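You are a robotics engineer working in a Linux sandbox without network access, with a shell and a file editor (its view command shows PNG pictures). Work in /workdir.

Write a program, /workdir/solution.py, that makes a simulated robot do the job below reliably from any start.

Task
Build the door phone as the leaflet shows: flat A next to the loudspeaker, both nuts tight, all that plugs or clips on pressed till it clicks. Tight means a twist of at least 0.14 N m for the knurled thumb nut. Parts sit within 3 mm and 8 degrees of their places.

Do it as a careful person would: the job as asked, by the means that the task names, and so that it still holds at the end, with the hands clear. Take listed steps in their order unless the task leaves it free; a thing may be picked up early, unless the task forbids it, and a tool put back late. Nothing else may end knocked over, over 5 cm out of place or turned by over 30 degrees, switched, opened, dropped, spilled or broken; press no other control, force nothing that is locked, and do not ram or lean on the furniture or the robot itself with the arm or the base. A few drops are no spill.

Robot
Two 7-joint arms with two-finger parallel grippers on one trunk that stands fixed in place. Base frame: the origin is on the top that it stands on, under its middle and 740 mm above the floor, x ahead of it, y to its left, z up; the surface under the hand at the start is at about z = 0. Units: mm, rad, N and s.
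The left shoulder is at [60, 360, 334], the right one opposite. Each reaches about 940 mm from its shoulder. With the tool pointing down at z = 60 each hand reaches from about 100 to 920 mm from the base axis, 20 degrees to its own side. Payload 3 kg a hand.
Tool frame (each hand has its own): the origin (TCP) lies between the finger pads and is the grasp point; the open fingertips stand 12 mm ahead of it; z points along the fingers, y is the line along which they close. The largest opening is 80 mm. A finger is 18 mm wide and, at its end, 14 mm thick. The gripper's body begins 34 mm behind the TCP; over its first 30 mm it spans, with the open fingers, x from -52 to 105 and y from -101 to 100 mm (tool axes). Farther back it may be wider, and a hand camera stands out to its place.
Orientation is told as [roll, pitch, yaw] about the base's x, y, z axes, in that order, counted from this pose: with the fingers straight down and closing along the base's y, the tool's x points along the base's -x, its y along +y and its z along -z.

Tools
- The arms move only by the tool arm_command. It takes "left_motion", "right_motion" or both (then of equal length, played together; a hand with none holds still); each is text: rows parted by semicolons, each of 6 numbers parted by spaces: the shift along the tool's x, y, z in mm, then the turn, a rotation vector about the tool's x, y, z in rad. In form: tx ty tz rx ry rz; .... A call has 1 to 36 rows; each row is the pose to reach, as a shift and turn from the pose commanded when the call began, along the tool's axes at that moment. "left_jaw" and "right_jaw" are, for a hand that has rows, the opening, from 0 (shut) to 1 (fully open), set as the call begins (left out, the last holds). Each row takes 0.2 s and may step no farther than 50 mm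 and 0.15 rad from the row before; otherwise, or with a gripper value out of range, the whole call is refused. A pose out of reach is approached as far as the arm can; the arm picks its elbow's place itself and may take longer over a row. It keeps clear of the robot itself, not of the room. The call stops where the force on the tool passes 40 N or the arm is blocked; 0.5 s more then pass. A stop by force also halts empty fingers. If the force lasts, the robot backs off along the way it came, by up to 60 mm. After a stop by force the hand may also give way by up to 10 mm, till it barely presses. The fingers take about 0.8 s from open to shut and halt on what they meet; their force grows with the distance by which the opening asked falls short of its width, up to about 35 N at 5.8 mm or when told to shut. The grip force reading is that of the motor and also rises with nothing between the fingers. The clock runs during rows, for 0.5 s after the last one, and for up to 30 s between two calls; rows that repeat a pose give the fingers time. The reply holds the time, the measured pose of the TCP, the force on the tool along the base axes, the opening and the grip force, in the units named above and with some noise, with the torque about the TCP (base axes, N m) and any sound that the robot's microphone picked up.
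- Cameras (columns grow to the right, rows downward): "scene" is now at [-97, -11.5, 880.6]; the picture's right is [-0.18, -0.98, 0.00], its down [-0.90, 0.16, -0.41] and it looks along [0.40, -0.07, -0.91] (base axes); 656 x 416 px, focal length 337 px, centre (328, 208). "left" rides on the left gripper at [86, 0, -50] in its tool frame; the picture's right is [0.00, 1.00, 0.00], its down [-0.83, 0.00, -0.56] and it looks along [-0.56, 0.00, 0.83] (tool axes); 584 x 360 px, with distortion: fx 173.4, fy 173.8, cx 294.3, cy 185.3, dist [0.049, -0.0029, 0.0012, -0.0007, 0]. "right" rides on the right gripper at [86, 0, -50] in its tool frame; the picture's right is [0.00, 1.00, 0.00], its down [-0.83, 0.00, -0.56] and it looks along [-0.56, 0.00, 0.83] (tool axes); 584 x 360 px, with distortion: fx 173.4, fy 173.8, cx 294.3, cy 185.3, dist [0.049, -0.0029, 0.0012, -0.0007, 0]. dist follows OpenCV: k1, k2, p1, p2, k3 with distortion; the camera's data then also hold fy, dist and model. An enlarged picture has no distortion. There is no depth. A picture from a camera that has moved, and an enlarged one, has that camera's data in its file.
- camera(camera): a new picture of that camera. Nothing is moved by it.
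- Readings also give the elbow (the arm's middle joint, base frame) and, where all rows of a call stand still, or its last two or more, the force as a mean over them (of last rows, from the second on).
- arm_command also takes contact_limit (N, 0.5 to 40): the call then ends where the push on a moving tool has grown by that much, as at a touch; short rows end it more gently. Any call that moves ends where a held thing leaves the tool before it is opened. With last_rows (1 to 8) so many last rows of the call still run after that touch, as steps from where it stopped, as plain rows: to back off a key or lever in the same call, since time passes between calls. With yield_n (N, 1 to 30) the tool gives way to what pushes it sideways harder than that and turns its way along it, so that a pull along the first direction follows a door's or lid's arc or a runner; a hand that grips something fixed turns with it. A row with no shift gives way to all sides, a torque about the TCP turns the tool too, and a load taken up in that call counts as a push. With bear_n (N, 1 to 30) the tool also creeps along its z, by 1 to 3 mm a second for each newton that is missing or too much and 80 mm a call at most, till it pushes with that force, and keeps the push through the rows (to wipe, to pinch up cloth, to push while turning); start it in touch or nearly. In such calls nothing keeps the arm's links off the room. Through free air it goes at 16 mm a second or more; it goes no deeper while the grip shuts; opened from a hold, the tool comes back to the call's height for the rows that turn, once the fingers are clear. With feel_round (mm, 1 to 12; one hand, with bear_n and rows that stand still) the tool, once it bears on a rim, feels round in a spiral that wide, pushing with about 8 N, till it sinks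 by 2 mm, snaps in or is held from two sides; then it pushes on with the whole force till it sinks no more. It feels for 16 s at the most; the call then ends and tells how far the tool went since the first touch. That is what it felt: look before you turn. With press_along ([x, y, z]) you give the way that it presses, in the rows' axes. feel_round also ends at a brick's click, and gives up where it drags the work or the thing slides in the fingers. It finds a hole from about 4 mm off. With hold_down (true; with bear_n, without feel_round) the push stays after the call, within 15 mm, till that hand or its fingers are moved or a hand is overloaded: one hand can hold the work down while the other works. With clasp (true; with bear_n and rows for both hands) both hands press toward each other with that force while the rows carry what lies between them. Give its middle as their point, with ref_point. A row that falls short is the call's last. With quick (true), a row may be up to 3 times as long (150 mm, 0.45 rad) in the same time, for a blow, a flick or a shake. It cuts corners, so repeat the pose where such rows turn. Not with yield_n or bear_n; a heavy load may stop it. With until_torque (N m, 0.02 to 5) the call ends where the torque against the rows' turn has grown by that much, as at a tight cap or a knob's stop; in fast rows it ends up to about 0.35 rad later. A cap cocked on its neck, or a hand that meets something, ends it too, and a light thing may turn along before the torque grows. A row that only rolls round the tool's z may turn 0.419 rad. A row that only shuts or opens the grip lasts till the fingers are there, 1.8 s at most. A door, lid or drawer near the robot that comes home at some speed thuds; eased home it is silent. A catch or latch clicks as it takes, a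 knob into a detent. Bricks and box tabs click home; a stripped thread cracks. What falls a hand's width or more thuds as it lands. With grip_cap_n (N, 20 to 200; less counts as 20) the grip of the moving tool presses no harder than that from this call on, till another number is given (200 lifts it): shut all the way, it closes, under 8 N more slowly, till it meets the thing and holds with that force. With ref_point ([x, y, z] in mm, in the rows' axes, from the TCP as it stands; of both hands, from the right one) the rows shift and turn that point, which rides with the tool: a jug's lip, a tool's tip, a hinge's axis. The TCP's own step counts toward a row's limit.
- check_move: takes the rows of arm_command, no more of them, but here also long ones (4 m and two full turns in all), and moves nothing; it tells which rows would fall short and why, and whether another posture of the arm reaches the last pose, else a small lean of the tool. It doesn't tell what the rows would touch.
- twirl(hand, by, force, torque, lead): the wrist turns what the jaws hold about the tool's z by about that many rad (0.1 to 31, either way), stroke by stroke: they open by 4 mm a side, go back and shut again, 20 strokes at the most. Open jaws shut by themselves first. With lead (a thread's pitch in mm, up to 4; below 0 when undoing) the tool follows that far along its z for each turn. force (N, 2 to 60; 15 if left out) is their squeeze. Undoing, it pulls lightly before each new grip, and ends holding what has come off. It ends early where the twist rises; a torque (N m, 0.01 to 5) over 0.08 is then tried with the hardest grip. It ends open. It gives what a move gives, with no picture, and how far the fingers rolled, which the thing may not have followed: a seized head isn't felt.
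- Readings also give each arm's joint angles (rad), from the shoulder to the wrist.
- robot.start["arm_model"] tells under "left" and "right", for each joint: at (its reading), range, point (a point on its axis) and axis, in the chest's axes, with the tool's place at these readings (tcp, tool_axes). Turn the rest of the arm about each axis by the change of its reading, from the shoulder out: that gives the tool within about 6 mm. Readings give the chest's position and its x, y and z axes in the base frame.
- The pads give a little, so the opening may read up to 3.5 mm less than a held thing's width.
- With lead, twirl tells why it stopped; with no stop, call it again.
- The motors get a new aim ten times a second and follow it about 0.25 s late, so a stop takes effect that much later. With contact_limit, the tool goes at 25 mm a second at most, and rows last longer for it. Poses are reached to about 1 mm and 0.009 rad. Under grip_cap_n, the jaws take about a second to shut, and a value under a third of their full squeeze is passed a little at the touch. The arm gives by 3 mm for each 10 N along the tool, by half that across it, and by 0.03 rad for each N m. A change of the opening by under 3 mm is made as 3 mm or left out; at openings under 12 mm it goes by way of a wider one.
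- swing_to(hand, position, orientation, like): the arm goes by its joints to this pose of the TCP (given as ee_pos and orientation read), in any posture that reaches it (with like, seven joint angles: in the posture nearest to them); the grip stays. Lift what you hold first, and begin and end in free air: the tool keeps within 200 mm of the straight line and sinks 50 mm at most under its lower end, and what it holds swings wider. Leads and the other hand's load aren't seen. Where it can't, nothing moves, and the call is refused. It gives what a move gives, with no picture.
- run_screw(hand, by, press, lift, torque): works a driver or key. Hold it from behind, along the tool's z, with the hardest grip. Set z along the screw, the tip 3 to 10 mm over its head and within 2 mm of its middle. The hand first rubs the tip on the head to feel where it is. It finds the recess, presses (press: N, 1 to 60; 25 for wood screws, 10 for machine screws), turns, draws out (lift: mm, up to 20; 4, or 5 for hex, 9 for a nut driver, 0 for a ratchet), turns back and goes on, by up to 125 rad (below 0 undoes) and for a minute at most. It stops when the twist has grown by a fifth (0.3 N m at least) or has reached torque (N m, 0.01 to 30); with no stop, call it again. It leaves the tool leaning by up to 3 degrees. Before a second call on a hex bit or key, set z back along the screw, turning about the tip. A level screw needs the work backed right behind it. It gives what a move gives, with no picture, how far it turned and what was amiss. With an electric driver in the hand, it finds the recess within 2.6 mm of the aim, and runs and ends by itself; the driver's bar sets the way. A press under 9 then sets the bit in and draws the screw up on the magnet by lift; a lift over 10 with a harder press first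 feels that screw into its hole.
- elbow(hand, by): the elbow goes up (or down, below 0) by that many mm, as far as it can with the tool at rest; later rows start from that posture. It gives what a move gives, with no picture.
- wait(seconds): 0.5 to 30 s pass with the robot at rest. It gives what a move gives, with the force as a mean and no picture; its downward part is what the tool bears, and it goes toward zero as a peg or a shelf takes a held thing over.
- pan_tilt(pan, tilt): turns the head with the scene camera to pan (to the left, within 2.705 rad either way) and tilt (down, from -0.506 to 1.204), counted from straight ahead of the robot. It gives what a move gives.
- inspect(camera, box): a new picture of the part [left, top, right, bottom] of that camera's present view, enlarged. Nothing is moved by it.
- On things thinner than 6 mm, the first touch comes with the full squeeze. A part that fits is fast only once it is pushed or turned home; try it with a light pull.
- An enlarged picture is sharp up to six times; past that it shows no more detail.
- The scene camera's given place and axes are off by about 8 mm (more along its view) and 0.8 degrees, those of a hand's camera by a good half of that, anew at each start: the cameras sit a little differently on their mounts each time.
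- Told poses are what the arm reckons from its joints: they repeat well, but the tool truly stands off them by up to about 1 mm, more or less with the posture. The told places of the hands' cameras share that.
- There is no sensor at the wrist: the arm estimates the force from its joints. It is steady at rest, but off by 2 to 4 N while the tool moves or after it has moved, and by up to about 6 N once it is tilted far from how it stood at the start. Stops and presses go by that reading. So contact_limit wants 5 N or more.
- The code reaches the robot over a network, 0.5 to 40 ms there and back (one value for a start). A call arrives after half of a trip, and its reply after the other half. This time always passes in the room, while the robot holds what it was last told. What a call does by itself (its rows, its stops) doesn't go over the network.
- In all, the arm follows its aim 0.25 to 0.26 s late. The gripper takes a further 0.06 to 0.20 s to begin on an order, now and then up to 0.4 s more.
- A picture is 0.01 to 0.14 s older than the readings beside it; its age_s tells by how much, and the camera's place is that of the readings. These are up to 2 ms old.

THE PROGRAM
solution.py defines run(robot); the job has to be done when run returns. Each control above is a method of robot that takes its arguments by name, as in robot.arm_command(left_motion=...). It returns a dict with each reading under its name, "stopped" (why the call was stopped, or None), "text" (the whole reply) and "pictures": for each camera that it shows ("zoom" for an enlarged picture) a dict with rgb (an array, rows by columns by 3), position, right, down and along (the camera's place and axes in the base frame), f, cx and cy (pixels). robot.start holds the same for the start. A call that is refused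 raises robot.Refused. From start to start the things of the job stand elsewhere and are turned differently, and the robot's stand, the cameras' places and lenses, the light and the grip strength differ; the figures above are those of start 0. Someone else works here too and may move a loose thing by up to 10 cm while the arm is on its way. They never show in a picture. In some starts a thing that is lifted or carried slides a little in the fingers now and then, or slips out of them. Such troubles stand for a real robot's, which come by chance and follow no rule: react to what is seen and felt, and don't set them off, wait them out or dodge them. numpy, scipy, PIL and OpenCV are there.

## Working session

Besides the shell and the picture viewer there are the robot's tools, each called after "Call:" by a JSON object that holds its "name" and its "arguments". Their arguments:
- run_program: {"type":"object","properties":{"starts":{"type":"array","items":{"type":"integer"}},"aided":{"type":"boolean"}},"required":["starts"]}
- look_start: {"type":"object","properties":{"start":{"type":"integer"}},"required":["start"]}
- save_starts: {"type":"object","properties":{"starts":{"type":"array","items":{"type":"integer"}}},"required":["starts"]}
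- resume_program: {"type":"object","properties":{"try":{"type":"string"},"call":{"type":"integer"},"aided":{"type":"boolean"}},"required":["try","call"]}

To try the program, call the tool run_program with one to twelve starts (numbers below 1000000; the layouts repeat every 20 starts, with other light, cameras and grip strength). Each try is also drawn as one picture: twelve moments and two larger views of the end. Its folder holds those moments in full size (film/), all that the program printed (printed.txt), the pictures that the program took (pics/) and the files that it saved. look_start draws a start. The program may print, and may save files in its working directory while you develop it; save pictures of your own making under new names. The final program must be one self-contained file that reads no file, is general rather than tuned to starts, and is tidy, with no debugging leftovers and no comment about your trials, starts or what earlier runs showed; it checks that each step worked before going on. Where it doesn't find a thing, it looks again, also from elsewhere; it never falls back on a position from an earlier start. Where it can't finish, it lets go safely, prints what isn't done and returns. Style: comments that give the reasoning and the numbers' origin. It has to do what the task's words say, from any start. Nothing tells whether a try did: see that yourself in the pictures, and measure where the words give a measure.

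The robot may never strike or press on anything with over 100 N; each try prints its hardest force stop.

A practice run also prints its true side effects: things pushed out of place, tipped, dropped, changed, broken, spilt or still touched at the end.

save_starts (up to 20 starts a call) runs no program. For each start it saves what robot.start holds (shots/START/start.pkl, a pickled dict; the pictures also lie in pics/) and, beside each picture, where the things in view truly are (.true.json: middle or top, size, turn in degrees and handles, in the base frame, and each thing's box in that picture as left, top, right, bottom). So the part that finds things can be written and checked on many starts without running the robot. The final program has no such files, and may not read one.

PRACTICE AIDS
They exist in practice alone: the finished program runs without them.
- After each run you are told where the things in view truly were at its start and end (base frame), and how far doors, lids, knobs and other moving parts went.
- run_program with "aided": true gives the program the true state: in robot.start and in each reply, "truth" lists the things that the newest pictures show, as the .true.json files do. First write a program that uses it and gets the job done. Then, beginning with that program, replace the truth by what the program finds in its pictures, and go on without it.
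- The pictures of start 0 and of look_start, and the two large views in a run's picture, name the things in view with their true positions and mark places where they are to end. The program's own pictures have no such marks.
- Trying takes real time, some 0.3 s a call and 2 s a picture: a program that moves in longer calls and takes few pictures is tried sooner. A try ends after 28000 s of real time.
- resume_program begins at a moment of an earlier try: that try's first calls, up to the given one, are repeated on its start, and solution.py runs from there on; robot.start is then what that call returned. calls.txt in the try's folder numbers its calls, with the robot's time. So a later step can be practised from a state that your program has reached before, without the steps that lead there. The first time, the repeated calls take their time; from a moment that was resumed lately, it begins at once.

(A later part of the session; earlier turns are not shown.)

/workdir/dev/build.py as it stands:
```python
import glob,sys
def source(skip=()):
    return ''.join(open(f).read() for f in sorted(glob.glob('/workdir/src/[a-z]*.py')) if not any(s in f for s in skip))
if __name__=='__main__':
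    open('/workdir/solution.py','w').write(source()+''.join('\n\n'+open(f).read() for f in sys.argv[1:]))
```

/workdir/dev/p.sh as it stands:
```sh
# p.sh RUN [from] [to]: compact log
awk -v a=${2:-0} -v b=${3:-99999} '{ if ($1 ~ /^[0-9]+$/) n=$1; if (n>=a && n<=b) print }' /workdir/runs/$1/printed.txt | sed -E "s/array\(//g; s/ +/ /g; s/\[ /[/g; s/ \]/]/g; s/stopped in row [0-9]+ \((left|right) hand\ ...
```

```bash
cd /workdir; ls v | head -50; ls runs
```

```text
a.png
m0.png
m1.png
002_start0
003_start0
004_start0
005_start0
006_start0
007_start16
008_start0
008_start1
008_start10
008_start12
008_start13
008_start17
008_start2
008_start3
008_start5
008_start8
009_start0
010_start0
011_start0
012_start0
013_start8
014_start0
015_start0
016_start0
017_start0
018_start0
019_start0
020_start0
021_start10
022_start0
022_start16
023_start21
023_start23
023_start28
023_start30
023_start32
023_start37
024_start30
024_start37
025_start0
025_start7
026_start0
026_start7
027_start0
027_start7
028_start7
```

```bash
cd /workdir; W=190 bash dev/p.sh 028_start7 | head -170
```

```text
 348 485 == take bell push (437s)
 352 494 look l True True 0.56 [319.6 -193.7 15.5] moved 1.3 err[0.6 0.3 -0.5] tilt 89/90
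 355 497 look l False True 0.59 [319.7 -193.3 15.6] moved 0.4 err[0.7 0.7 -0.4] tilt 89/90
 359 503 gripped l w11.2/13 open +9.0 lean 30/119 [10.89 0 10.21]
 362 505 hold 0.86 change [-0.42 0.26 0.29 0 0 0] err[1.5 1.3 0.2] tilt 89/90
 362 505 == set_down (459s)
 364 506 REFUSED swing l [418. -129. 150] [0.85 0.38 0.14 2.13 -1.01 0.57 -1.31] 
 365 506 REFUSED swing l [313. -249. 125.] [0.75 0.86 0.73 1.55 -1.05 1.37 -0.73] 
 370 515 > arm_c l [468.5 -128.7 27.] F [0.3 -1.1 0.1] TOUCH
 372 518 == take bell push (472s)
 376 524 look l True True 0.56 [470.6 -129.2 15.5] moved 0.2 err[1.6 0.8 -0.5] tilt 89/90
 379 528 look l False True 0.51 [471.2 -128.8 15.6] moved 0.7 err[2.2 1.2 -0.4] tilt 90/90
 382 533 gripped l w11.5/13 open +12.0 lean 0/90 [8.25 0 6.5]
 385 535 hold 0.81 change [-0.75 -0.24 -0.07 0.01 0.02 0] err[2. 0.1 -0.1] tilt 88/89
 385 535 == hand_over bell push (492s)
 388 543 hold 0.61 change [-1.22 -0.26 -1.6 0.01 -0.11 0] err[1.2 -0.4 1.3] tilt 67/66
 390 546 hold 0.64 change [0.09 0.14 0.2 0 0 0] err[1.2 -0.6 1.3] tilt 67/66
 397 554 gripped r w11.5/13 open +10.0 lean 64/0 [-4.24 4.24 31.75]
 400 557 hold 0.83 change [-0.08 -0.16 0.02 0 0 0] err[-0.6 0.1 0.3] tilt 64/66
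 400 557 == seat_part bell push (518s)
 405 568 hold 0.86 change [-0.45 0.12 0.19 0 0 0] err[-0.9 -0.1 0.3] tilt 0/2
 406 568 chassis [340 80.51 9.01] change [-0.61 -1.03 0.8] 0.88/562
 409 572 hold 0.91 change [-0.1 0.24 1.04 -0.04 -0.04 0] err[-0.9 0.7 1.] tilt 3/2
 409 572 chassis [339.97 80.6 9.19] change [-0.09 -0.03 0.18] 0.86/399
 412 575 > arm_c r [320.8 27. 53.4] F [0 0.5 2.5] TOUCH
 414 578 pressed 12.0 F [-4.9 0.8 11.] left 1.8
 416 585 > arm_c r [318.3 25.9 53.5] F [3. 1.2 2.3] the right tool went since the first touch: [-2.9, -1.0, -0.1] / it sank and bears again, or is held from two sides; the commanded pose is 
 416 585 inserted False [-3.11 -0.66 2.07] miss [0.1 -0.3] [0.2 -0.5] [0 0.5] [-0.6 0.4]
 418 586 hold 0.84 change [1.1 -0.42 -0.56 0 0 0] err[-1.1 -0.1 0] tilt 0/2
bell push: the bell push didn't go in
 418 586 == seat_part bell push (567s)
 420 587 hold 0.84 change [0.28 -0.35 0.1 0 0 0] err[-0.1 0.1 0.5] tilt 0/2
 421 587 chassis [339.06 79.63 9.25] change [0.96 -0.91 0.06] 0.89/579
 424 590 hold 0.82 change [0.09 0.1 -0.52 0 0 0] err[-0.8 0.1 -0.2] tilt 0/2
 424 590 chassis [339.07 79.78 9.06] change [-0.15 0 -0.19] 0.89/417
 429 596 pressed 12.0 F [-2.6 -4.4 12.3] left 0.6
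 430 597 inserted True [0.68 0.79 0.81] miss [-0.4 0.3] [-0.1 0.2] [-0.1 -0.8] [0.4 0.5]
 433 600 chassis [339.06 79.82 9.03] change [-0.04 -0.01 -0.03] 0.89/456
 433 600 SITS True 0.84 [-0.23 0.05 1.59] err[-0.6 0.2 0.6] tilt 1/0
 433 600 == take bell push (592s)
 438 608 look r True True 0.57 [477.8 -84.3 15.5] moved 0.1 err[-0.2 0.7 0.5] tilt 90/90
 443 616 look l True True 0.62 [479.2 -84.2 15.6] moved 1.4 err[1.2 0.8 0.6] tilt 89/90
 446 619 look l False True 0.54 [478.8 -82.2 15.5] moved 2.1 err[0.8 2.8 0.5] tilt 89/90
 449 624 > arm_c l [467.9 -85. 29.2] F [1.2 0.4 -1.1] TOUCH
bell push: the left hand didn't get hold of the bell push
 451 626 == take bell push (619s)
 455 630 look l True True 0.59 [478.9 -83.9 15.4] moved 1.7 err[0.9 1.1 0.4] tilt 89/90
 458 633 look l False True 0.61 [479.2 -84.2 15.5] moved 0.4 err[1.2 0.8 0.5] tilt 89/90
 462 639 gripped l w11.2/13 open +4.5 lean 30/60 [-10.89 0 22.79]
 465 641 hold 0.78 change [-0.12 0.2 -0.44 0 0 0] err[1.5 0.4 0.4] tilt 89/90
 465 641 == set_down (636s)
 469 650 > arm_c l [419. 80 26.5] F [-2.1 1.2 -1.4] TOUCH
 471 653 == take bell push (647s)
 475 660 look l True True 0.56 [409.8 80 15.4] moved 1.0 err[-0.2 0 0.4] tilt 89/90
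 477 662 look l False True 0.60 [409.6 79.9 15.4] moved 0.2 err[-0.4 -0.1 0.4] tilt 89/90
 481 669 gripped l w11.2/13 open +12.0 lean 0/90 [-8.25 0 6.5]
 484 671 hold 0.89 change [0.09 0.04 0.13 0 0 0] err[-0.4 0.4 -0.1] tilt 90/90
 484 671 == hand_over bell push (667s)
 487 676 hold 0.85 change [0 0.36 -0.51 0 0 0] err[0.1 1.1 -1.1] tilt 51/51
 489 680 hold 0.86 change [-0.07 -0.01 -0.1 0 0 0] err[0.2 0.5 -1.2] tilt 51/52
 496 688 gripped r w11.5/13 open +10.0 lean 52/0 [0 0 31.75]
 500 692 hold 0.79 change [0.33 -0.14 0.26 0 0 0] err[-0.1 -0.1 -0.4] tilt 52/52
 500 692 == seat_part bell push (692s)
 505 699 hold 0.91 change [0 0.66 0.12 0 0 0] err[0.3 0.6 0.5] tilt 0/1
 506 699 chassis [339.15 79.97 8.92] change [-0.14 0.09 -0.11] 0.91/441
 510 703 hold 0.88 change [-0.05 0.28 -0.22 0 0 0] err[0.4 0.9 0.1] tilt 0/1
 510 703 chassis [339.42 80.25 8.87] change [-0.28 0.27 -0.05] 0.90/194
 513 706 > arm_c r [323.8 55.8 52.] F [-0.9 0.5 0.7] TOUCH
 515 709 > arm_c r [323.7 55.6 50.8] F [-0.5 -2.3 9.3] heard: snap
 515 709 pressed 12.0 F [-0.8 -2.8 7.5] left 0.1
 516 710 inserted True [0.16 -0.1 0.11] miss [-0.2 -0.4] [0.4 0.7] [0.4 -0.2] [0.2 0.1]
 519 714 chassis [339.14 80.34 8.95] change [-0.09 -0.29 0.08] 0.88/320
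 519 714 SITS True 0.70 [-0.04 0.03 0.57] err[0 0.4 0.5] tilt 1/0
 519 714 == take bell push (725s)
 525 728 look l True True 0.56 [440.1 -179.8 15.5] moved 1.6 err[1.1 0.2 -0.5] tilt 89/90
 528 732 look l False True 0.54 [440.2 -180.3 15.5] moved 0.5 err[1.2 -0.3 -0.5] tilt 89/90
 531 737 gripped l w11.5/13 open +12.0 lean 0/90 [-8.25 0 8.5]
 534 739 hold 0.89 change [0.39 0.04 0.19 0 0 0] err[1.6 0 -0.3] tilt 89/90
 534 739 == hand_over bell push (749s)
 537 744 hold 0.84 change [-0.53 0.99 0.56 0 0 0] err[0 1.1 -0.6] tilt 51/52
 539 748 hold 0.88 change [0.03 0 0.06 0 0 0] err[0.1 0.7 -0.5] tilt 51/52
 545 755 gripped r w11.2/13 open +10.0 lean 52/0 [0 0 31.75]
 548 758 hold 0.81 change [0.03 -0.05 -0.18 0 0 0] err[-0.7 -0.3 -0.2] tilt 52/52
 548 758 == seat_part bell push (772s)
 552 767 hold 0.90 change [0.77 0.24 0.3 0 0 0] err[-0.2 -0.4 0.4] tilt 0/1
 553 767 chassis [339.32 79.66 8.99] change [0.68 0.18 0.05] 0.89/539
 556 771 hold 0.86 change [-0.15 -0.3 0.06 0 0 0] err[-1. 0.6 0.5] tilt 0/1
 556 771 chassis [339.3 80.09 9.14] change [-0.42 -0.02 0.15] 0.89/422
 559 775 > arm_c r [323.8 88. 53.2] F [-0.4 -0.9 0.7] TOUCH
 561 777 pressed 12.0 F [-4.1 -5. 11.4] left 1.1
 562 779 inserted True [-0.04 0.6 1.29] miss [0.1 -0.4] [0.2 0] [0.1 0.2] [0 0.2]
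 565 781 chassis [339.28 80.12 9.04] change [-0.04 -0.01 -0.1] 0.89/471
 565 781 SITS True 0.88 [-0.22 -0.18 1.59] err[-0.6 0.3 0.6] tilt 0/0
 565 781 == take cover (805s)
 569 787 look r True True 0.68 [474.7 82.4 23.7] moved 1.9 err[-0.3 0.4 -0.3] tilt 0/0 yaw -90/-90
 572 789 look r False True 0.66 [474.8 82.2 23.5] moved 0.3 err[-0.2 0.2 -0.5] tilt 0/0 yaw -90/-90
 575 795 gripped r w57.9/58 open +12.0 lean 0/0 [0 0 34.75]
 578 797 hold 0.89 change [0.25 -0.36 0.22 0 0 0] err[0.1 0.6 -0.5] tilt 0/0 yaw -90/-90
 578 797 == seat_part cover (822s)
 580 798 hold 0.92 change [0.26 0.11 0.04 0 0 0] err[0.2 0.3 -0.4] tilt 0/0 yaw -89/-90
 581 798 chassis [337.35 81.49 7.11] change [-1.36 -1.94 -1.93] 0.59/207
 584 802 hold 0.92 change [0.04 -0.01 -0.08 0 0 0] err[-0.4 0.6 -0.5] tilt 0/0 yaw -89/-90
 587 806 > arm_c r [338.2 81.7 57.4] F [1. -0.9 -1.3] TOUCH
 593 813 pressed 12.0 F [-0.4 -6.9 11.7] left 6.3
 595 825 > arm_c r [339.1 80.7 50.5] F [1.5 -0.8 -0.8] the right tool went since the first touch: [0.6, -0.9, -1.1] / it sank and bears again, or is held from two sides; the commanded pose i
 595 825 inserted False [1.59 -1.07 5.35] miss [0.3 0.2] [-0.1 -0.1] [-0.1 0.4] [0.7 -0.1]
 597 826 hold 0.92 change [0.82 -0.22 -0.17 0 -0.04 0] err[-0.7 -0.1 -1.2] tilt 2/2 yaw -90/-90
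cover: the cover didn't go in
 597 826 == seat_part cover (899s)
 602 830 hold 0.93 change [0.08 0.32 0.16 0 0 0] err[0 0.6 -0.9] tilt 0/0 yaw -90/-90
 603 830 chassis [337.27 81.1 7.78] change [0.39 -0.08 0.66] 0.50/169
 607 835 hold 0.89 change [0.12 -0.09 0.28 0 0 0] err[-0.5 0.1 -0.5] tilt 0/1 yaw -89/-90
 610 838 > arm_c r [337.7 81.3 57.2] F [2.7 1.5 -1.9] TOUCH
 613 842 pressed 12.0 F [-1. -3.3 10.9] left 11.5
 615 848 > arm_c r [339.3 80.3 46.1] F [-0.2 0.3 1.1] the right tool went since the first touch: [1.4, -1.1, -11.0] / it sank and bears again, or is held from two sides; the commanded pose i
 618 851 pressed 12.0 F [-3.6 -3.5 12.2] left 0.4
 619 853 inserted True [2.59 -0.31 0.44] miss [0.3 0.2] [0 -0.3] [-0.2 -0.1] [0.3 0.3]
 622 855 chassis [339.91 80.73 8.39] change [0.37 2.65 0.62] 0.95/740
 622 855 SITS True 0.93 [-0.01 0.14 0.02] err[-0.1 0.7 -0.6] tilt 0/0 yaw -89/-90
 622 855 == take thumb nut (966s)
 627 864 look r True True 0.75 [404.9 -159.6 16.6] moved 1.7 err[-0.1 0.4 -0.4] tilt 0/0
 630 869 look r False True 0.74 [405. -159.5 16.6] moved 0.1 err[0 0.5 -0.4] tilt 0/0
 633 875 gripped r w18.6/20 open +12.0 lean 0/0 [0 0 15.75]
 636 876 hold 0.97 change [-0.14 -0.23 -0.47 0 0 0] err[-0.4 0.1 0.1] tilt 0/0
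 636 876 == seat_part thumb nut (989s)
 641 884 hold 0.88 change [-0.25 -0.75 0.38 0 0 0] err[-0.3 0 0] tilt 0/0
 642 884 chassis [339.78 80.41 8.65] change [0.32 -0.13 0.25] 0.89/274
 646 888 hold 0.87 change [0.2 -0.27 0.04 0 0 0] err[-1.1 0.5 0.1] tilt 0/1
 646 888 chassis [339.3 80.43 8.66] change [-0.02 -0.48 0.01] 0.92/208
 649 892 > arm_c r [340 201.5 63.] F [0.8 0.5 2.1] TOUCH
 649 892 inserted True [0.11 -0.06 5.14] miss [-0.3 0.2] [0.3 -0.1] [0.1 0] [0.1 -0.1]
 650 955 > twirl r [341. 202.1 62.3] F [-1.5 2.3 3.4] fingers rolled: 20.001 / strokes: 7
 29.4
right_gripper_force: 0.2
right_joint angles: [1.084, 0.641, 0.023, 1.894, -0.003, 0.614, 0.953]
right_elbow: [178.1, -133.9, 538.0]
chest position: [-0.0, 0.1, 334.0]
chest axes: [[1.0, 0.0, 0.0], [0.0, 1.0, 0.0], [0.0, 0.0, 1.0]]
head pan, tilt: [0.173, 1.07]
fingers rolled: 20.001
strokes: 7
 653 1019 > twirl r [340.8 202.5 62.2] F [2.5 1. -1.1] fingers rolled: 16.93 / strokes: 6
: 29.8
right_gripper_force: 0.0
right_joint angles: [1.232, 0.644, -0.127, 1.897, 0.148, 0.607, 2.086]
right_elbow: [154.8, -123.0, 537.9]
chest position: [-0.0, 0.1, 334.0]
chest axes: [[1.0, 0.0, 0.0], [0.0, 1.0, 0.0], [0.0, 0.0, 1.0]]
head pan, tilt: [0.173, 1.07]
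fingers rolled: 16.93
strokes: 6
 655 1062 > twirl r [339.7 202. 64.1] F [0.8 1.5 -1.4] fingers rolled: 3.211 / strokes: 5 / stopped: the twist at the wrist rose to the torque asked for
0.679, 0.38, 1.89, -0.386, 0.644, -0.344]
right_elbow: [229.8, -164.0, 531.9]
chest position: [-0.0, 0.1, 334.0]
chest axes: [[1.0, 0.0, 0.0], [0.0, 1.0, 0.0], [0.0, 0.0, 1.0]]
head pan, tilt: [0.173, 1.07]
fingers rolled: 3.211
strokes: 5
stopped: the twist at the wrist rose to the torque asked for
[0.05, -0.06, 0.01] [0.77 0.67 0.34 1.89 -0.35 0.63 -0.17]
[0.14, -0.14, -0.18] [0.81 0.67 0.3 1.9 -0.31 0.62 0.01]
[-0.04, -0.27, 0.0] [0.84 0.66 0.27 1.89 -0.27 0.62 0.18]
[0.07, -0.05, 0.06] [0.89 0.65 0.23 1.9 -0.23 0.62 0.36]
[0.05, -0.06, -0.05]
 667 1075 chassis [339.58 80.53 8.63] change [-0.1 0.28 -0.03] 0.90/206
 667 1075 SITS True 0.93 [0.16 -0.54 0.59] err[-0.7 0.4 0.7] tilt 0/0
 667 1075 == take thumb nut (1286s)
 673 1084 look l True True 0.74 [441.2 -92.3 16.5] moved 1.0 err[1.2 0.7 -0.5] tilt 0/0
 678 1091 look l True True 0.63 [441.3 -92.1 16.6] moved 0.3 err[1.3 0.9 -0.4] tilt 0/0
```

```bash
cd /workdir; ls runs/002_start0/pics runs/003_start0/pics runs/004_start0/pics | head -70; cat dev/mont.py; W=170 bash dev/p.sh 028_start7 673 | grep -v "^right_\|^left_\|^chest\|^head" | head -70
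```

```text
runs/002_start0/pics:
000_left.json
000_left.png
000_right.json
000_right.png
000_scene.json
000_scene.png
001_zoom.json
001_zoom.png
002_zoom.json
002_zoom.png
003_zoom.json
003_zoom.png
004_zoom.json
004_zoom.png
005_zoom.json
005_zoom.png

runs/003_start0/pics:
000_left.json
000_left.png
000_right.json
000_right.png
000_scene.json
000_scene.png
003_left.json
003_left.png
004_zoom.json
004_zoom.png
005_zoom.json
005_zoom.png
006_zoom.json
006_zoom.png
007_zoom.json
007_zoom.png
008_zoom.json
008_zoom.png
009_zoom.json
009_zoom.png
010_zoom.json
010_zoom.png
011_zoom.json
011_zoom.png
012_zoom.json
012_zoom.png
013_zoom.json
013_zoom.png
014_zoom.json
014_zoom.png
015_zoom.json
015_zoom.png

runs/004_start0/pics:
000_left.json
000_left.png
000_right.json
000_right.png
000_scene.json
000_scene.png
003_zoom.json
003_zoom.png
006_zoom.json
006_zoom.png
008_zoom.json
008_zoom.png
010_zoom.json
010_zoom.png
012_zoom.json
012_zoom.png
015_zoom.json
import sys,glob,cv2,numpy as np
def mont(files,cols,out,rot=False,w=584,gain=1.0,label=True):
    ims=[]
    for f in files:
        im=cv2.imread(f) if isinstance(f,str) else f
        if rot: im=im[::-1,::-1].copy()
        im=cv2.resize(im,(w,int(w*360/584)),interpolation=cv2.INTER_AREA if w<im.shape[1] else cv2.INTER_CUBIC)
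        if gain!=1: im=(255*(im/255.)**(1/gain)).astype(np.uint8)
        if isinstance(f,str) and label: cv2.putText(im,f.split('/')[-1][:-4],(3,12),0,0.45,(0,255,255),1)
        ims.append(im)
    while len(ims)%cols: ims.append(np.zeros_like(ims[0]))
    cv2.imwrite(out,np.vstack([np.hstack(ims[i:i+cols]) for i in range(0,len(ims),cols)]))
if __name__=='__main__':
    import argparse
    p=argparse.ArgumentParser(); p.add_argument('run'); p.add_argument('ids'); p.add_argument('-c',type=int,default=3); p.add_argument('-r',action='store_true'); p.add_argument('-w',type=int,default=584); p.add_argument('-g',type=float,default=1); p.add_argument('-o',default='v/a.png')
    a=p.parse_args(); d=glob.glob(f'runs/{int(a.run):03d}_*')[0]; ids=[]
    for t in a.ids.split(','):
        ids+=list(range(int(t.split('-')[0]),int(t.split('-')[-1])+1))
    fs=[f for i in ids for f in sorted(glob.glob(f'{d}/pics/{i:03d}_*.png'))]
    mont(fs,a.c,a.o,a.r,a.w,a.g)
 673 1084 look l True True 0.74 [441.2 -92.3 16.5] moved 1.0 err[1.2 0.7 -0.5] tilt 0/0
 678 1091 look l True True 0.63 [441.3 -92.1 16.6] moved 0.3 err[1.3 0.9 -0.4] tilt 0/0
 680 1094 look l False True 0.63 [441.4 -92.1 16.4] moved 0.3 err[1.4 0.9 -0.6] tilt 0/0
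 683 1100 gripped l w19.2/20 open +12.0 lean 0/0 [0 0 15.75]
 686 1102 hold 0.91 change [-0.04 0.6 -0.18 0 0 0] err[1.6 1. -0.3] tilt 0/0
 686 1102 == seat_part thumb nut (1315s)
 690 1105 hold 0.96 change [0.16 -0.19 -0.16 0 0 0] err[1.3 0.7 -0.2] tilt 0/1
 691 1105 chassis [340.7 80.97 7.78] change [-0.44 1.12 -0.85] 0.90/456
 694 1108 hold 0.94 change [0.22 0.31 -0.19 0 0 0] err[0.6 -0.3 -0.6] tilt 0/1
 694 1108 chassis [340.28 80.65 8.1] change [0.32 -0.42 0.32] 0.91/242
 697 1112 > arm_c l [341.2 -41.3 63.7] F [0 0.7 -2.9] TOUCH
 697 1112 inserted True [0.3 -0.13 4.8] miss [-0.1 0.1] [0.1 0.1] [0 0.1] [0.3 -0.1]
 698 1174 > twirl l [339.5 -41.7 62.1] F [-0.3 1.2 -2.1] fingers rolled: 17.802 / strokes: 7
27.8
fingers rolled: 17.802
strokes: 7
 700 1235 > twirl l [339.4 -41.2 62.3] F [0.3 0.4 -2.7] fingers rolled: 15.708 / strokes: 6
27.8
fingers rolled: 15.708
strokes: 6
 702 1271 > twirl l [339.4 -41. 63.5] F [-0.4 0.5 -2.3] fingers rolled: 4.102 / strokes: 4 / stopped: the twist at the wrist rose to the torque asked for
0.684, -0.04, 2.0, -0.024, 1.829, -0.096]
fingers rolled: 4.102
strokes: 4
stopped: the twist at the wrist rose to the torque asked for
[-0.05, 0.18, 0.01] [0.34 0.44 0.54 2.39 -0.58 0.42 -0.85]
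[-0.07, 0.08, 0.2] [0.31 0.45 0.57 2.39 -0.62 0.43 -1.02]
[-0.16, 0.28, 0.09] [0.27 0.46 0.61 2.39 -0.65 0.44 -1.19]
[0.0, 0.19, 0.34] [0.23 0.48 0.64 2.38 -0.69 0.45 -1.37]
[-0.13, 0.13, 0.16]
 713 1283 chassis [341.01 81.09 7.69] change [-0.43 0.73 -0.41] 0.88/362
 713 1283 SITS True 0.84 [0.05 0.18 0.97] err[1. 0.1 0.3] tilt 0/0
 713 1283 == take lens bezel (1609s)
 718 1295 look r True True 0.74 [437.6 -322.1 6.3] moved 0.7 err[-0.4 0.9 0.3] tilt 0/0
 720 1298 look r False True 0.76 [437.7 -322.4 6.8] moved 0.6 err[-0.3 0.6 0.8] tilt 0/0
 723 1303 gripped r w24.6/26 open +12.0 lean 0/0 [0 0 15.75]
 726 1305 hold 0.88 change [-0.47 -0.62 0.2 0 0 0] err[0 0.2 1.2] tilt 0/0
 726 1305 == seat_part lens bezel (1631s)
 730 1310 hold 0.66 change [-0.45 0.61 -0.14 0 0 0] err[-0.4 -0.3 0.9] tilt 0/1
 731 1310 chassis [340.56 80.97 8.59] change [0.11 -0.45 0.9] 0.97/160
 735 1314 hold 0.64 change [0.04 -0.14 -0.1 0 0 0] err[0.3 -0.9 1.1] tilt 0/0
lens bezel: the chassis isn't where it was
 735 1314 == seat_part lens bezel (1646s)
 737 1316 hold 0.69 change [0.07 0.13 0.35 0 0 0] err[0.4 -0.9 0.5] tilt 0/1
 738 1316 chassis [340.68 81.09 8.38] change [-0.12 0.13 -0.2] 0.96/172
 741 1319 hold 0.65 change [0.1 -0.04 -0.28 0 0 0] err[-0.2 -0.5 1.1] tilt 0/0
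lens bezel: the chassis isn't where it was
 741 1319 == seat_part lens bezel (1656s)
 746 1327 hold 0.60 change [-0.3 -0.22 0.11 0.01 0 0] err[-0.1 0.5 0.8] tilt 0/0
 747 1327 chassis [340.55 79.73 9.03] change [1.35 -0.15 0.64] 0.87/194
 751 1331 hold 0.58 change [-0.34 -0.43 -0.04 0 0 0] err[-0.6 1.4 0.7] tilt 0/0
 751 1331 chassis [340.33 81.32 8.98] change [-1.59 -0.21 -0.05] 0.95/224
 754 1335 > arm_c r [340.2 170.1 60.9] F [-0.1 0.5 0.3] TOUCH
 758 1340 > arm_c r [340.6 170.4 59.6] F [-3.6 -4.1 17.] heard: snap
 758 1340 pressed 33.0 F [-3.2 -5.2 16.9] left 0.8
 759 1342 inserted True [0.32 0.53 0.75] miss [-0.4 0.3] [0.5 -0.4] [-0.3 0.7] [-0.1 0.2]
 762 1345 chassis [340.13 80.56 8.19] change [0.76 -0.21 -0.79] 0.99/202
 762 1345 SITS True 0.84 [-0.83 0.11 1.51] err[-0.2 0.5 0.6] tilt 0/0
 762 1345 == take rain hood (1705s)
 765 1355 look r True True 0.64 [467.9 312.5 35.] moved 1.3 err[-0.1 0.5 0] tilt 0/0 yaw -23/-23
 768 1358 look r False True 0.64 [468.1 312.7 34.8] moved 0.3 err[0.1 0.7 -0.2] tilt 0/0 yaw -23/-23
 772 1365 gripped r w65.0/65 open +12.0 lean 0/0 [-18. 0 46.75]
 775 1366 hold 0.84 change [0.39 -0.5 0.34 0 -0.01 0] err[0 0.1 -0.2] tilt 0/0 yaw -23/-23
 775 1366 == seat_part rain hood (1727s)
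 780 1376 hold 0.78 change [0.03 -0.18 0.05 0 0 0] err[-0.2 0.4 0] tilt 0/0 yaw -89/-90
 781 1376 chassis [340.15 80.76 8.77] change [-0.21 0.02 0.58] 0.88/162
 784 1379 hold 0.80 change [0.14 -0.04 0.02 0 0 0] err[-0.3 -0.2 -0.1] tilt 0/1 yaw -89/-90
 784 1379 chassis [340.4 81.01 8.74] change [-0.24 0.25 -0.03] 0.88/509
 787 1385 > arm_c r [339.6 208.1 60.8] F [-0.5 -1.8 0.6] TOUCH
 791 1390 > arm_c r [339.8 208.1 59.1] F [-4.6 -8.2 19.6] heard: snap
```

```bash
cd /workdir; python3 dev/mont.py 4 3,6,8,10,12,15 -c 2 -w 700
```

```text
(no output)
```

View /workdir/v/a.png

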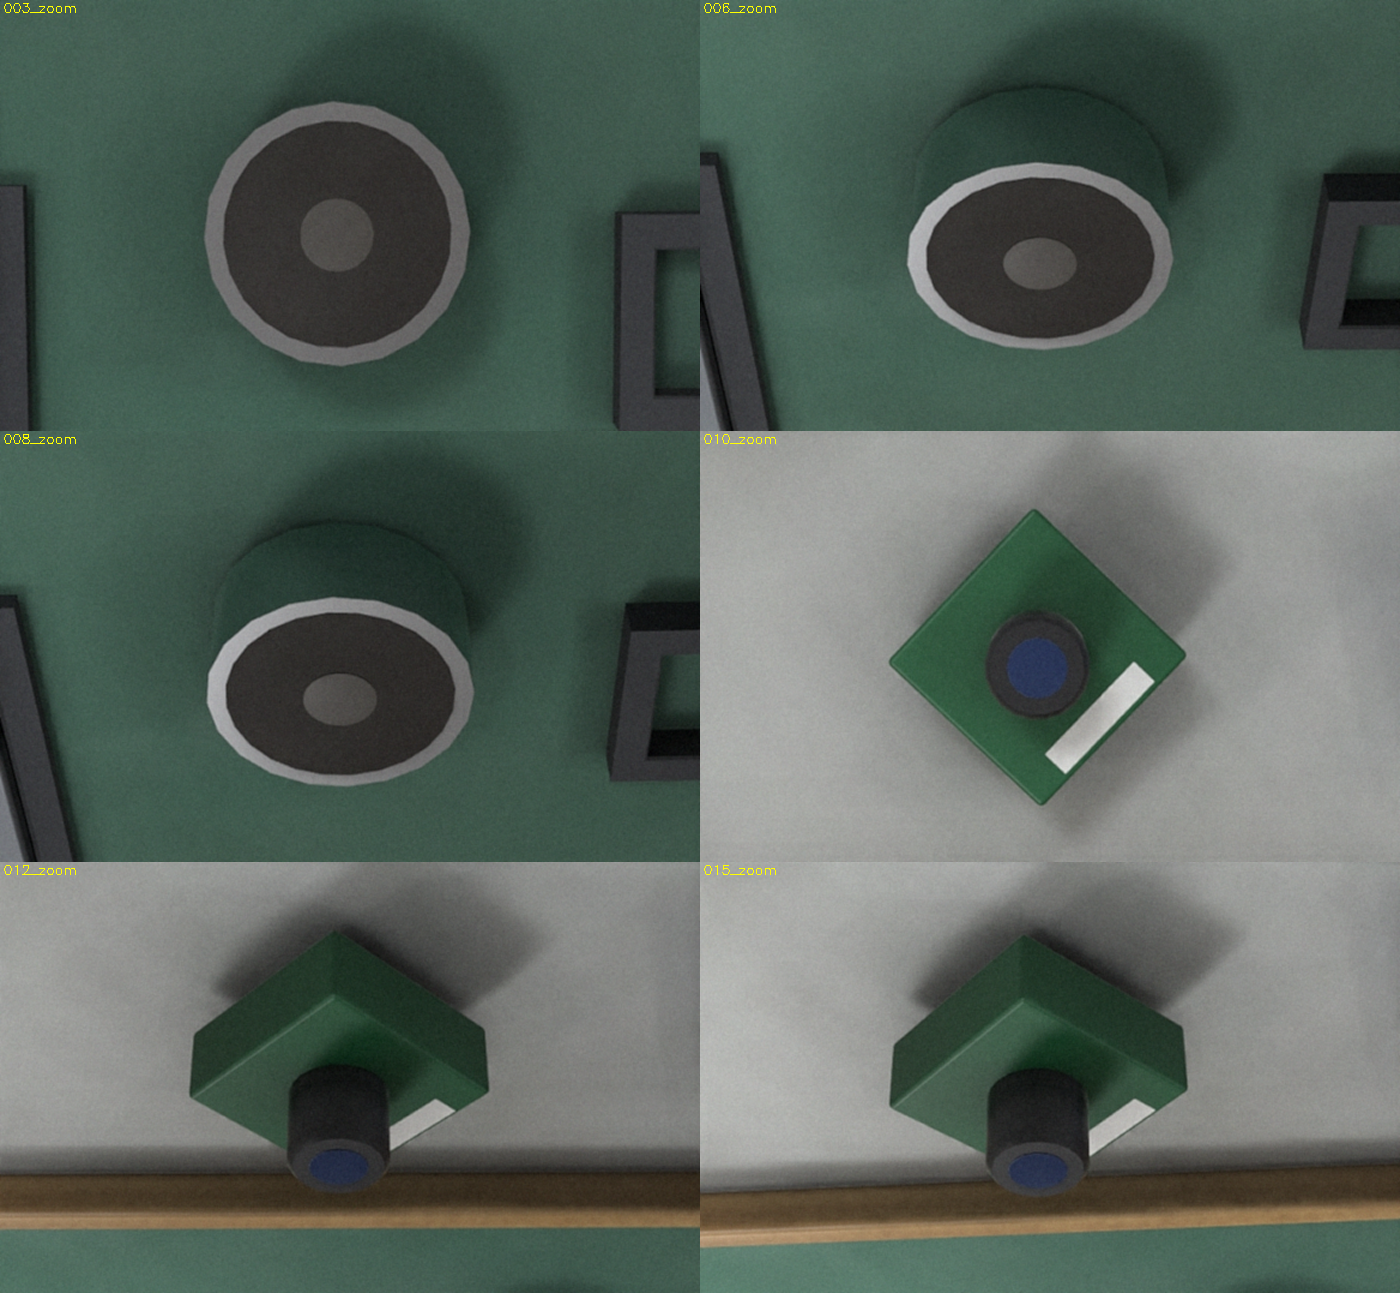

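```bash
cd /workdir; python3 dev/mont.py 3 4-9 -c 3 -w 520 -r; grep -n "" runs/028_start7/*.txt | grep -i "truly\|true\|speaker" | head -20 | cut -c1-300; ls runs/028_start7
```

```text
runs/028_start7/printed.txt:2: 352  494 look l True True 0.56 [ 319.6 -193.7   15.5] moved 1.3 err[ 0.6  0.3 -0.5] tilt 89/90
runs/028_start7/printed.txt:3: 355  497 look l False True 0.59 [ 319.7 -193.3   15.6] moved 0.4 err[ 0.7  0.7 -0.4] tilt 89/90
runs/028_start7/printed.txt:11: 376  524 look l True True 0.56 [ 470.6 -129.2   15.5] moved 0.2 err[ 1.6  0.8 -0.5] tilt 89/90
runs/028_start7/printed.txt:12: 379  528 look l False True 0.51 [ 471.2 -128.8   15.6] moved 0.7 err[ 2.2  1.2 -0.4] tilt 90/90
runs/028_start7/printed.txt:37: 430  597 inserted True [0.68 0.79 0.81] miss [-0.4  0.3] [-0.1  0.2] [-0.1 -0.8] [0.4 0.5]
runs/028_start7/printed.txt:39: 433  600 SITS True 0.84 [-0.23  0.05  1.59] err[-0.6  0.2  0.6] tilt 1/0
runs/028_start7/printed.txt:41: 438  608 look r True True 0.57 [477.8 -84.3  15.5] moved 0.1 err[-0.2  0.7  0.5] tilt 90/90
runs/028_start7/printed.txt:42: 443  616 look l True True 0.62 [479.2 -84.2  15.6] moved 1.4 err[1.2 0.8 0.6] tilt 89/90
runs/028_start7/printed.txt:43: 446  619 look l False True 0.54 [478.8 -82.2  15.5] moved 2.1 err[0.8 2.8 0.5] tilt 89/90
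runs/028_start7/printed.txt:47: 455  630 look l True True 0.59 [478.9 -83.9  15.4] moved 1.7 err[0.9 1.1 0.4] tilt 89/90
runs/028_start7/printed.txt:48: 458  633 look l False True 0.61 [479.2 -84.2  15.5] moved 0.4 err[1.2 0.8 0.5] tilt 89/90
runs/028_start7/printed.txt:54: 475  660 look l True True 0.56 [409.8  80.   15.4] moved 1.0 err[-0.2  0.   0.4] tilt 89/90
runs/028_start7/printed.txt:55: 477  662 look l False True 0.60 [409.6  79.9  15.4] moved 0.2 err[-0.4 -0.1  0.4] tilt 89/90
runs/028_start7/printed.txt:71: 516  710 inserted True [ 0.16 -0.1   0.11] miss [-0.2 -0.4] [0.4 0.7] [ 0.4 -0.2] [0.2 0.1]
runs/028_start7/printed.txt:73: 519  714 SITS True 0.70 [-0.04  0.03  0.57] err[-0.   0.4  0.5] tilt 1/0
runs/028_start7/printed.txt:75: 525  728 look l True True 0.56 [ 440.1 -179.8   15.5] moved 1.6 err[ 1.1  0.2 -0.5] tilt 89/90
runs/028_start7/printed.txt:76: 528  732 look l False True 0.54 [ 440.2 -180.3   15.5] moved 0.5 err[ 1.2 -0.3 -0.5] tilt 89/90
runs/028_start7/printed.txt:91: 562  779 inserted True [-0.04  0.6   1.29] miss [ 0.1 -0.4] [ 0.2 -0. ] [0.1 0.2] [-0.   0.2]
runs/028_start7/printed.txt:93: 565  781 SITS True 0.88 [-0.22 -0.18  1.59] err[-0.6  0.3  0.6] tilt 0/0
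runs/028_start7/printed.txt:95: 569  787 look r True True 0.68 [474.7  82.4  23.7] moved 1.9 err[-0.3  0.4 -0.3] tilt 0/0 yaw -90/-90
calls.txt
film
film.png
log.pkl
pics
printed.txt
solution.py
```

View /workdir/v/a.png

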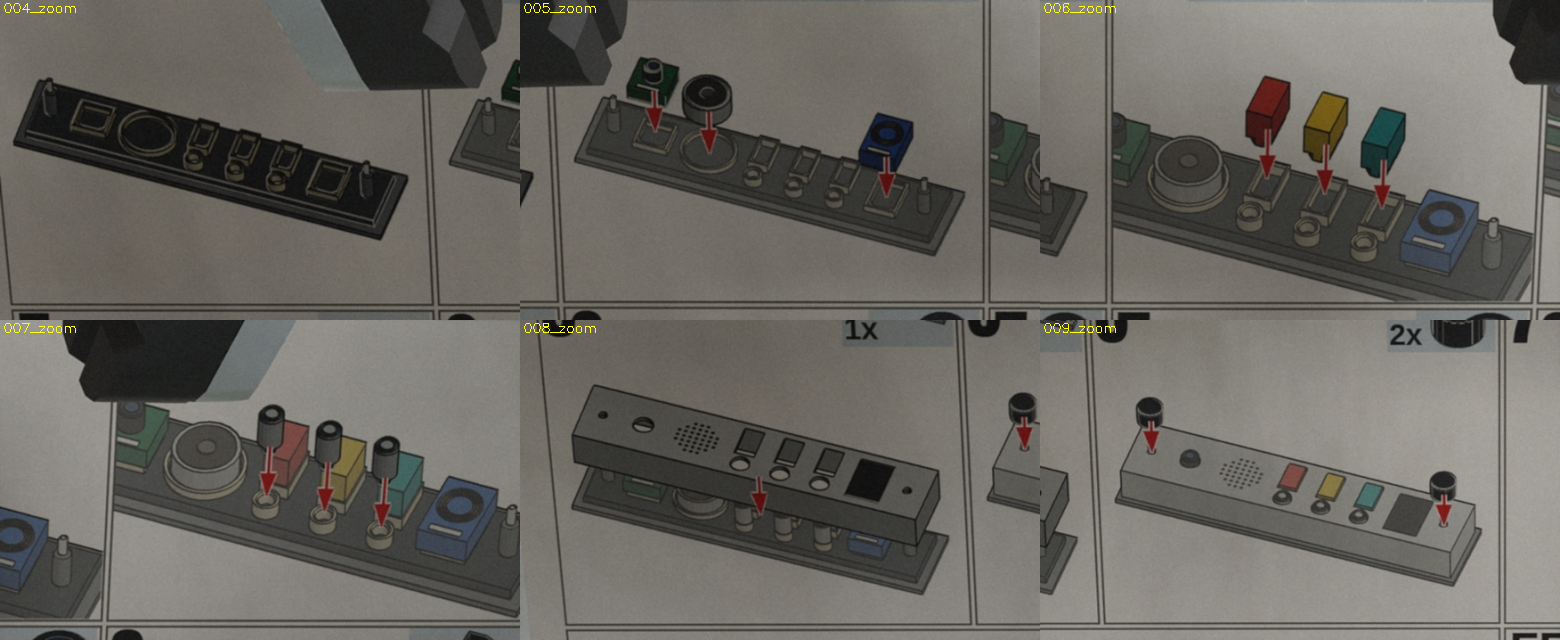

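```bash
cd /workdir/dev; cat ov.py lib.py; python3 ov.py 028_start7 581 603 735 731
```

```text
# ov.py RUN n n ...: overlay of the state that followed each view
from lib import *
D=load(sys.argv[1]); ns=[int(x) for x in sys.argv[2:] if x.isdigit()]; ims=[]
later=sorted([(v['n']-.5,v['state']) for v in D['views']]+list(D['states'].items()),key=lambda x:x[0])
for n in ns:
    v=D['by'][n]; w=view_of(v); st=next((s for k,s in later if k>=n),v['state']); sc=scene_of(st); items=[(assembly(sc.seated),sc.chassis)]+[(p.kind.shape,p.frame) for p in sc.loose if w.inside(w.project(p.middle),-50)]
    p=part_of(st['held'])
    if p: F=tool_of(v['reading'],p.hand)@inverse(p.hold); items.append((p.kind.shape,F))
    if '-f' in sys.argv: items+=w.screens; w.screens=[]
    ims.append(draw(w,items if '-n' not in sys.argv else [],2))
c=2 if len(ims)<=4 else 3
sheet(ims,c,800 if c==2 else 620)
import sys,pickle,glob,time; sys.path.insert(0,'/workdir/dev')
import build
exec(build.source(),globals())
def told(p):
    U,_,V=np.linalg.svd(np.c_[p['right'],p['down'],p['along']]); return pose(p['position'],U@V)
def tool_of(r,h): return pose(r[h+'_ee_pos'],Rotation.from_euler('xyz',r[h+'_orientation']).as_matrix()@DOWN)
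def draw(view,items,s=2,g=1.4):
    im=cv2.resize(np.clip(255*(view.rgb[...,::-1]/255)**(1/g),0,255).astype(np.uint8),None,fx=s,fy=s,interpolation=cv2.INTER_CUBIC)
    for shape,frame in items:
        i=shape.visible_edges(place(inverse(frame),view.eye)); P=place(frame,shape.points[i]); P=P[view.clear(P)]
        for u,v in (view.project(P)+.5)*s-.5: cv2.circle(im,(int(u*16),int(v*16)),8,(255,0,255),-1,cv2.LINE_AA,4)
    return im
def sheet(ims,cols,w=584,out='/workdir/v/a.png',rot=True):
    ims=[cv2.resize(i[::-1,::-1] if rot else i,(w,int(w*i.shape[0]/i.shape[1]) if i.shape[0]==i.shape[1] else int(w*360/584)),interpolation=cv2.INTER_AREA) for i in ims]
    while len(ims)%cols: ims.append(ims[0]*0)
    cv2.imwrite(out,np.vstack([np.hstack(ims[k:k+cols]) for k in range(0,len(ims),cols)]))
YAW=lambda d: turn(EZ*np.radians(d))
SURVEYS={int(f.split('start')[1].split('/')[0]):f for f in glob.glob('/workdir/runs/00[78]_start*/survey.pkl')}
np.set_printoptions(precision=2,suppress=True,linewidth=170)
def load(run):
    D=pickle.load(open('/workdir/runs/%s/log.pkl'%run,'rb')); D['by']={v['n']:v for v in D['views']}; return D
def view_of(v):
    P=dict(v['picture']); P['rgb']=cv2.imdecode(P['rgb'],1); w=View(P,v['frame']); r=v['reading']
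    if v['camera'] in HANDS:
        t=tool_of(r,v['camera']); w.screens=[(finger_shape(r[h+'_gripper_width']),tool_of(r,h)) for h in HANDS if np.linalg.norm(tool_of(r,h)[:3,3]-t[:3,3])<150]
    return w
def part_of(p): return None if p is None else Part(**dict(p,kind=KINDS[p['kind']]))
def scene_of(d):
    s=Scene(); s.chassis,s.leaflet,s.loose,s.seated=d['chassis'],d['leaflet'],[part_of(p) for p in d['loose']],tuple((KINDS[k],x) for k,x in d['seated']); s.failed=d['failed']; return s
class FakeRig(Rig):
    def __init__(self,d,reading):
        self.scene=scene_of(d); self.reading=reading; self.held=part_of(d['held']); self.corrections=d['corr']
```

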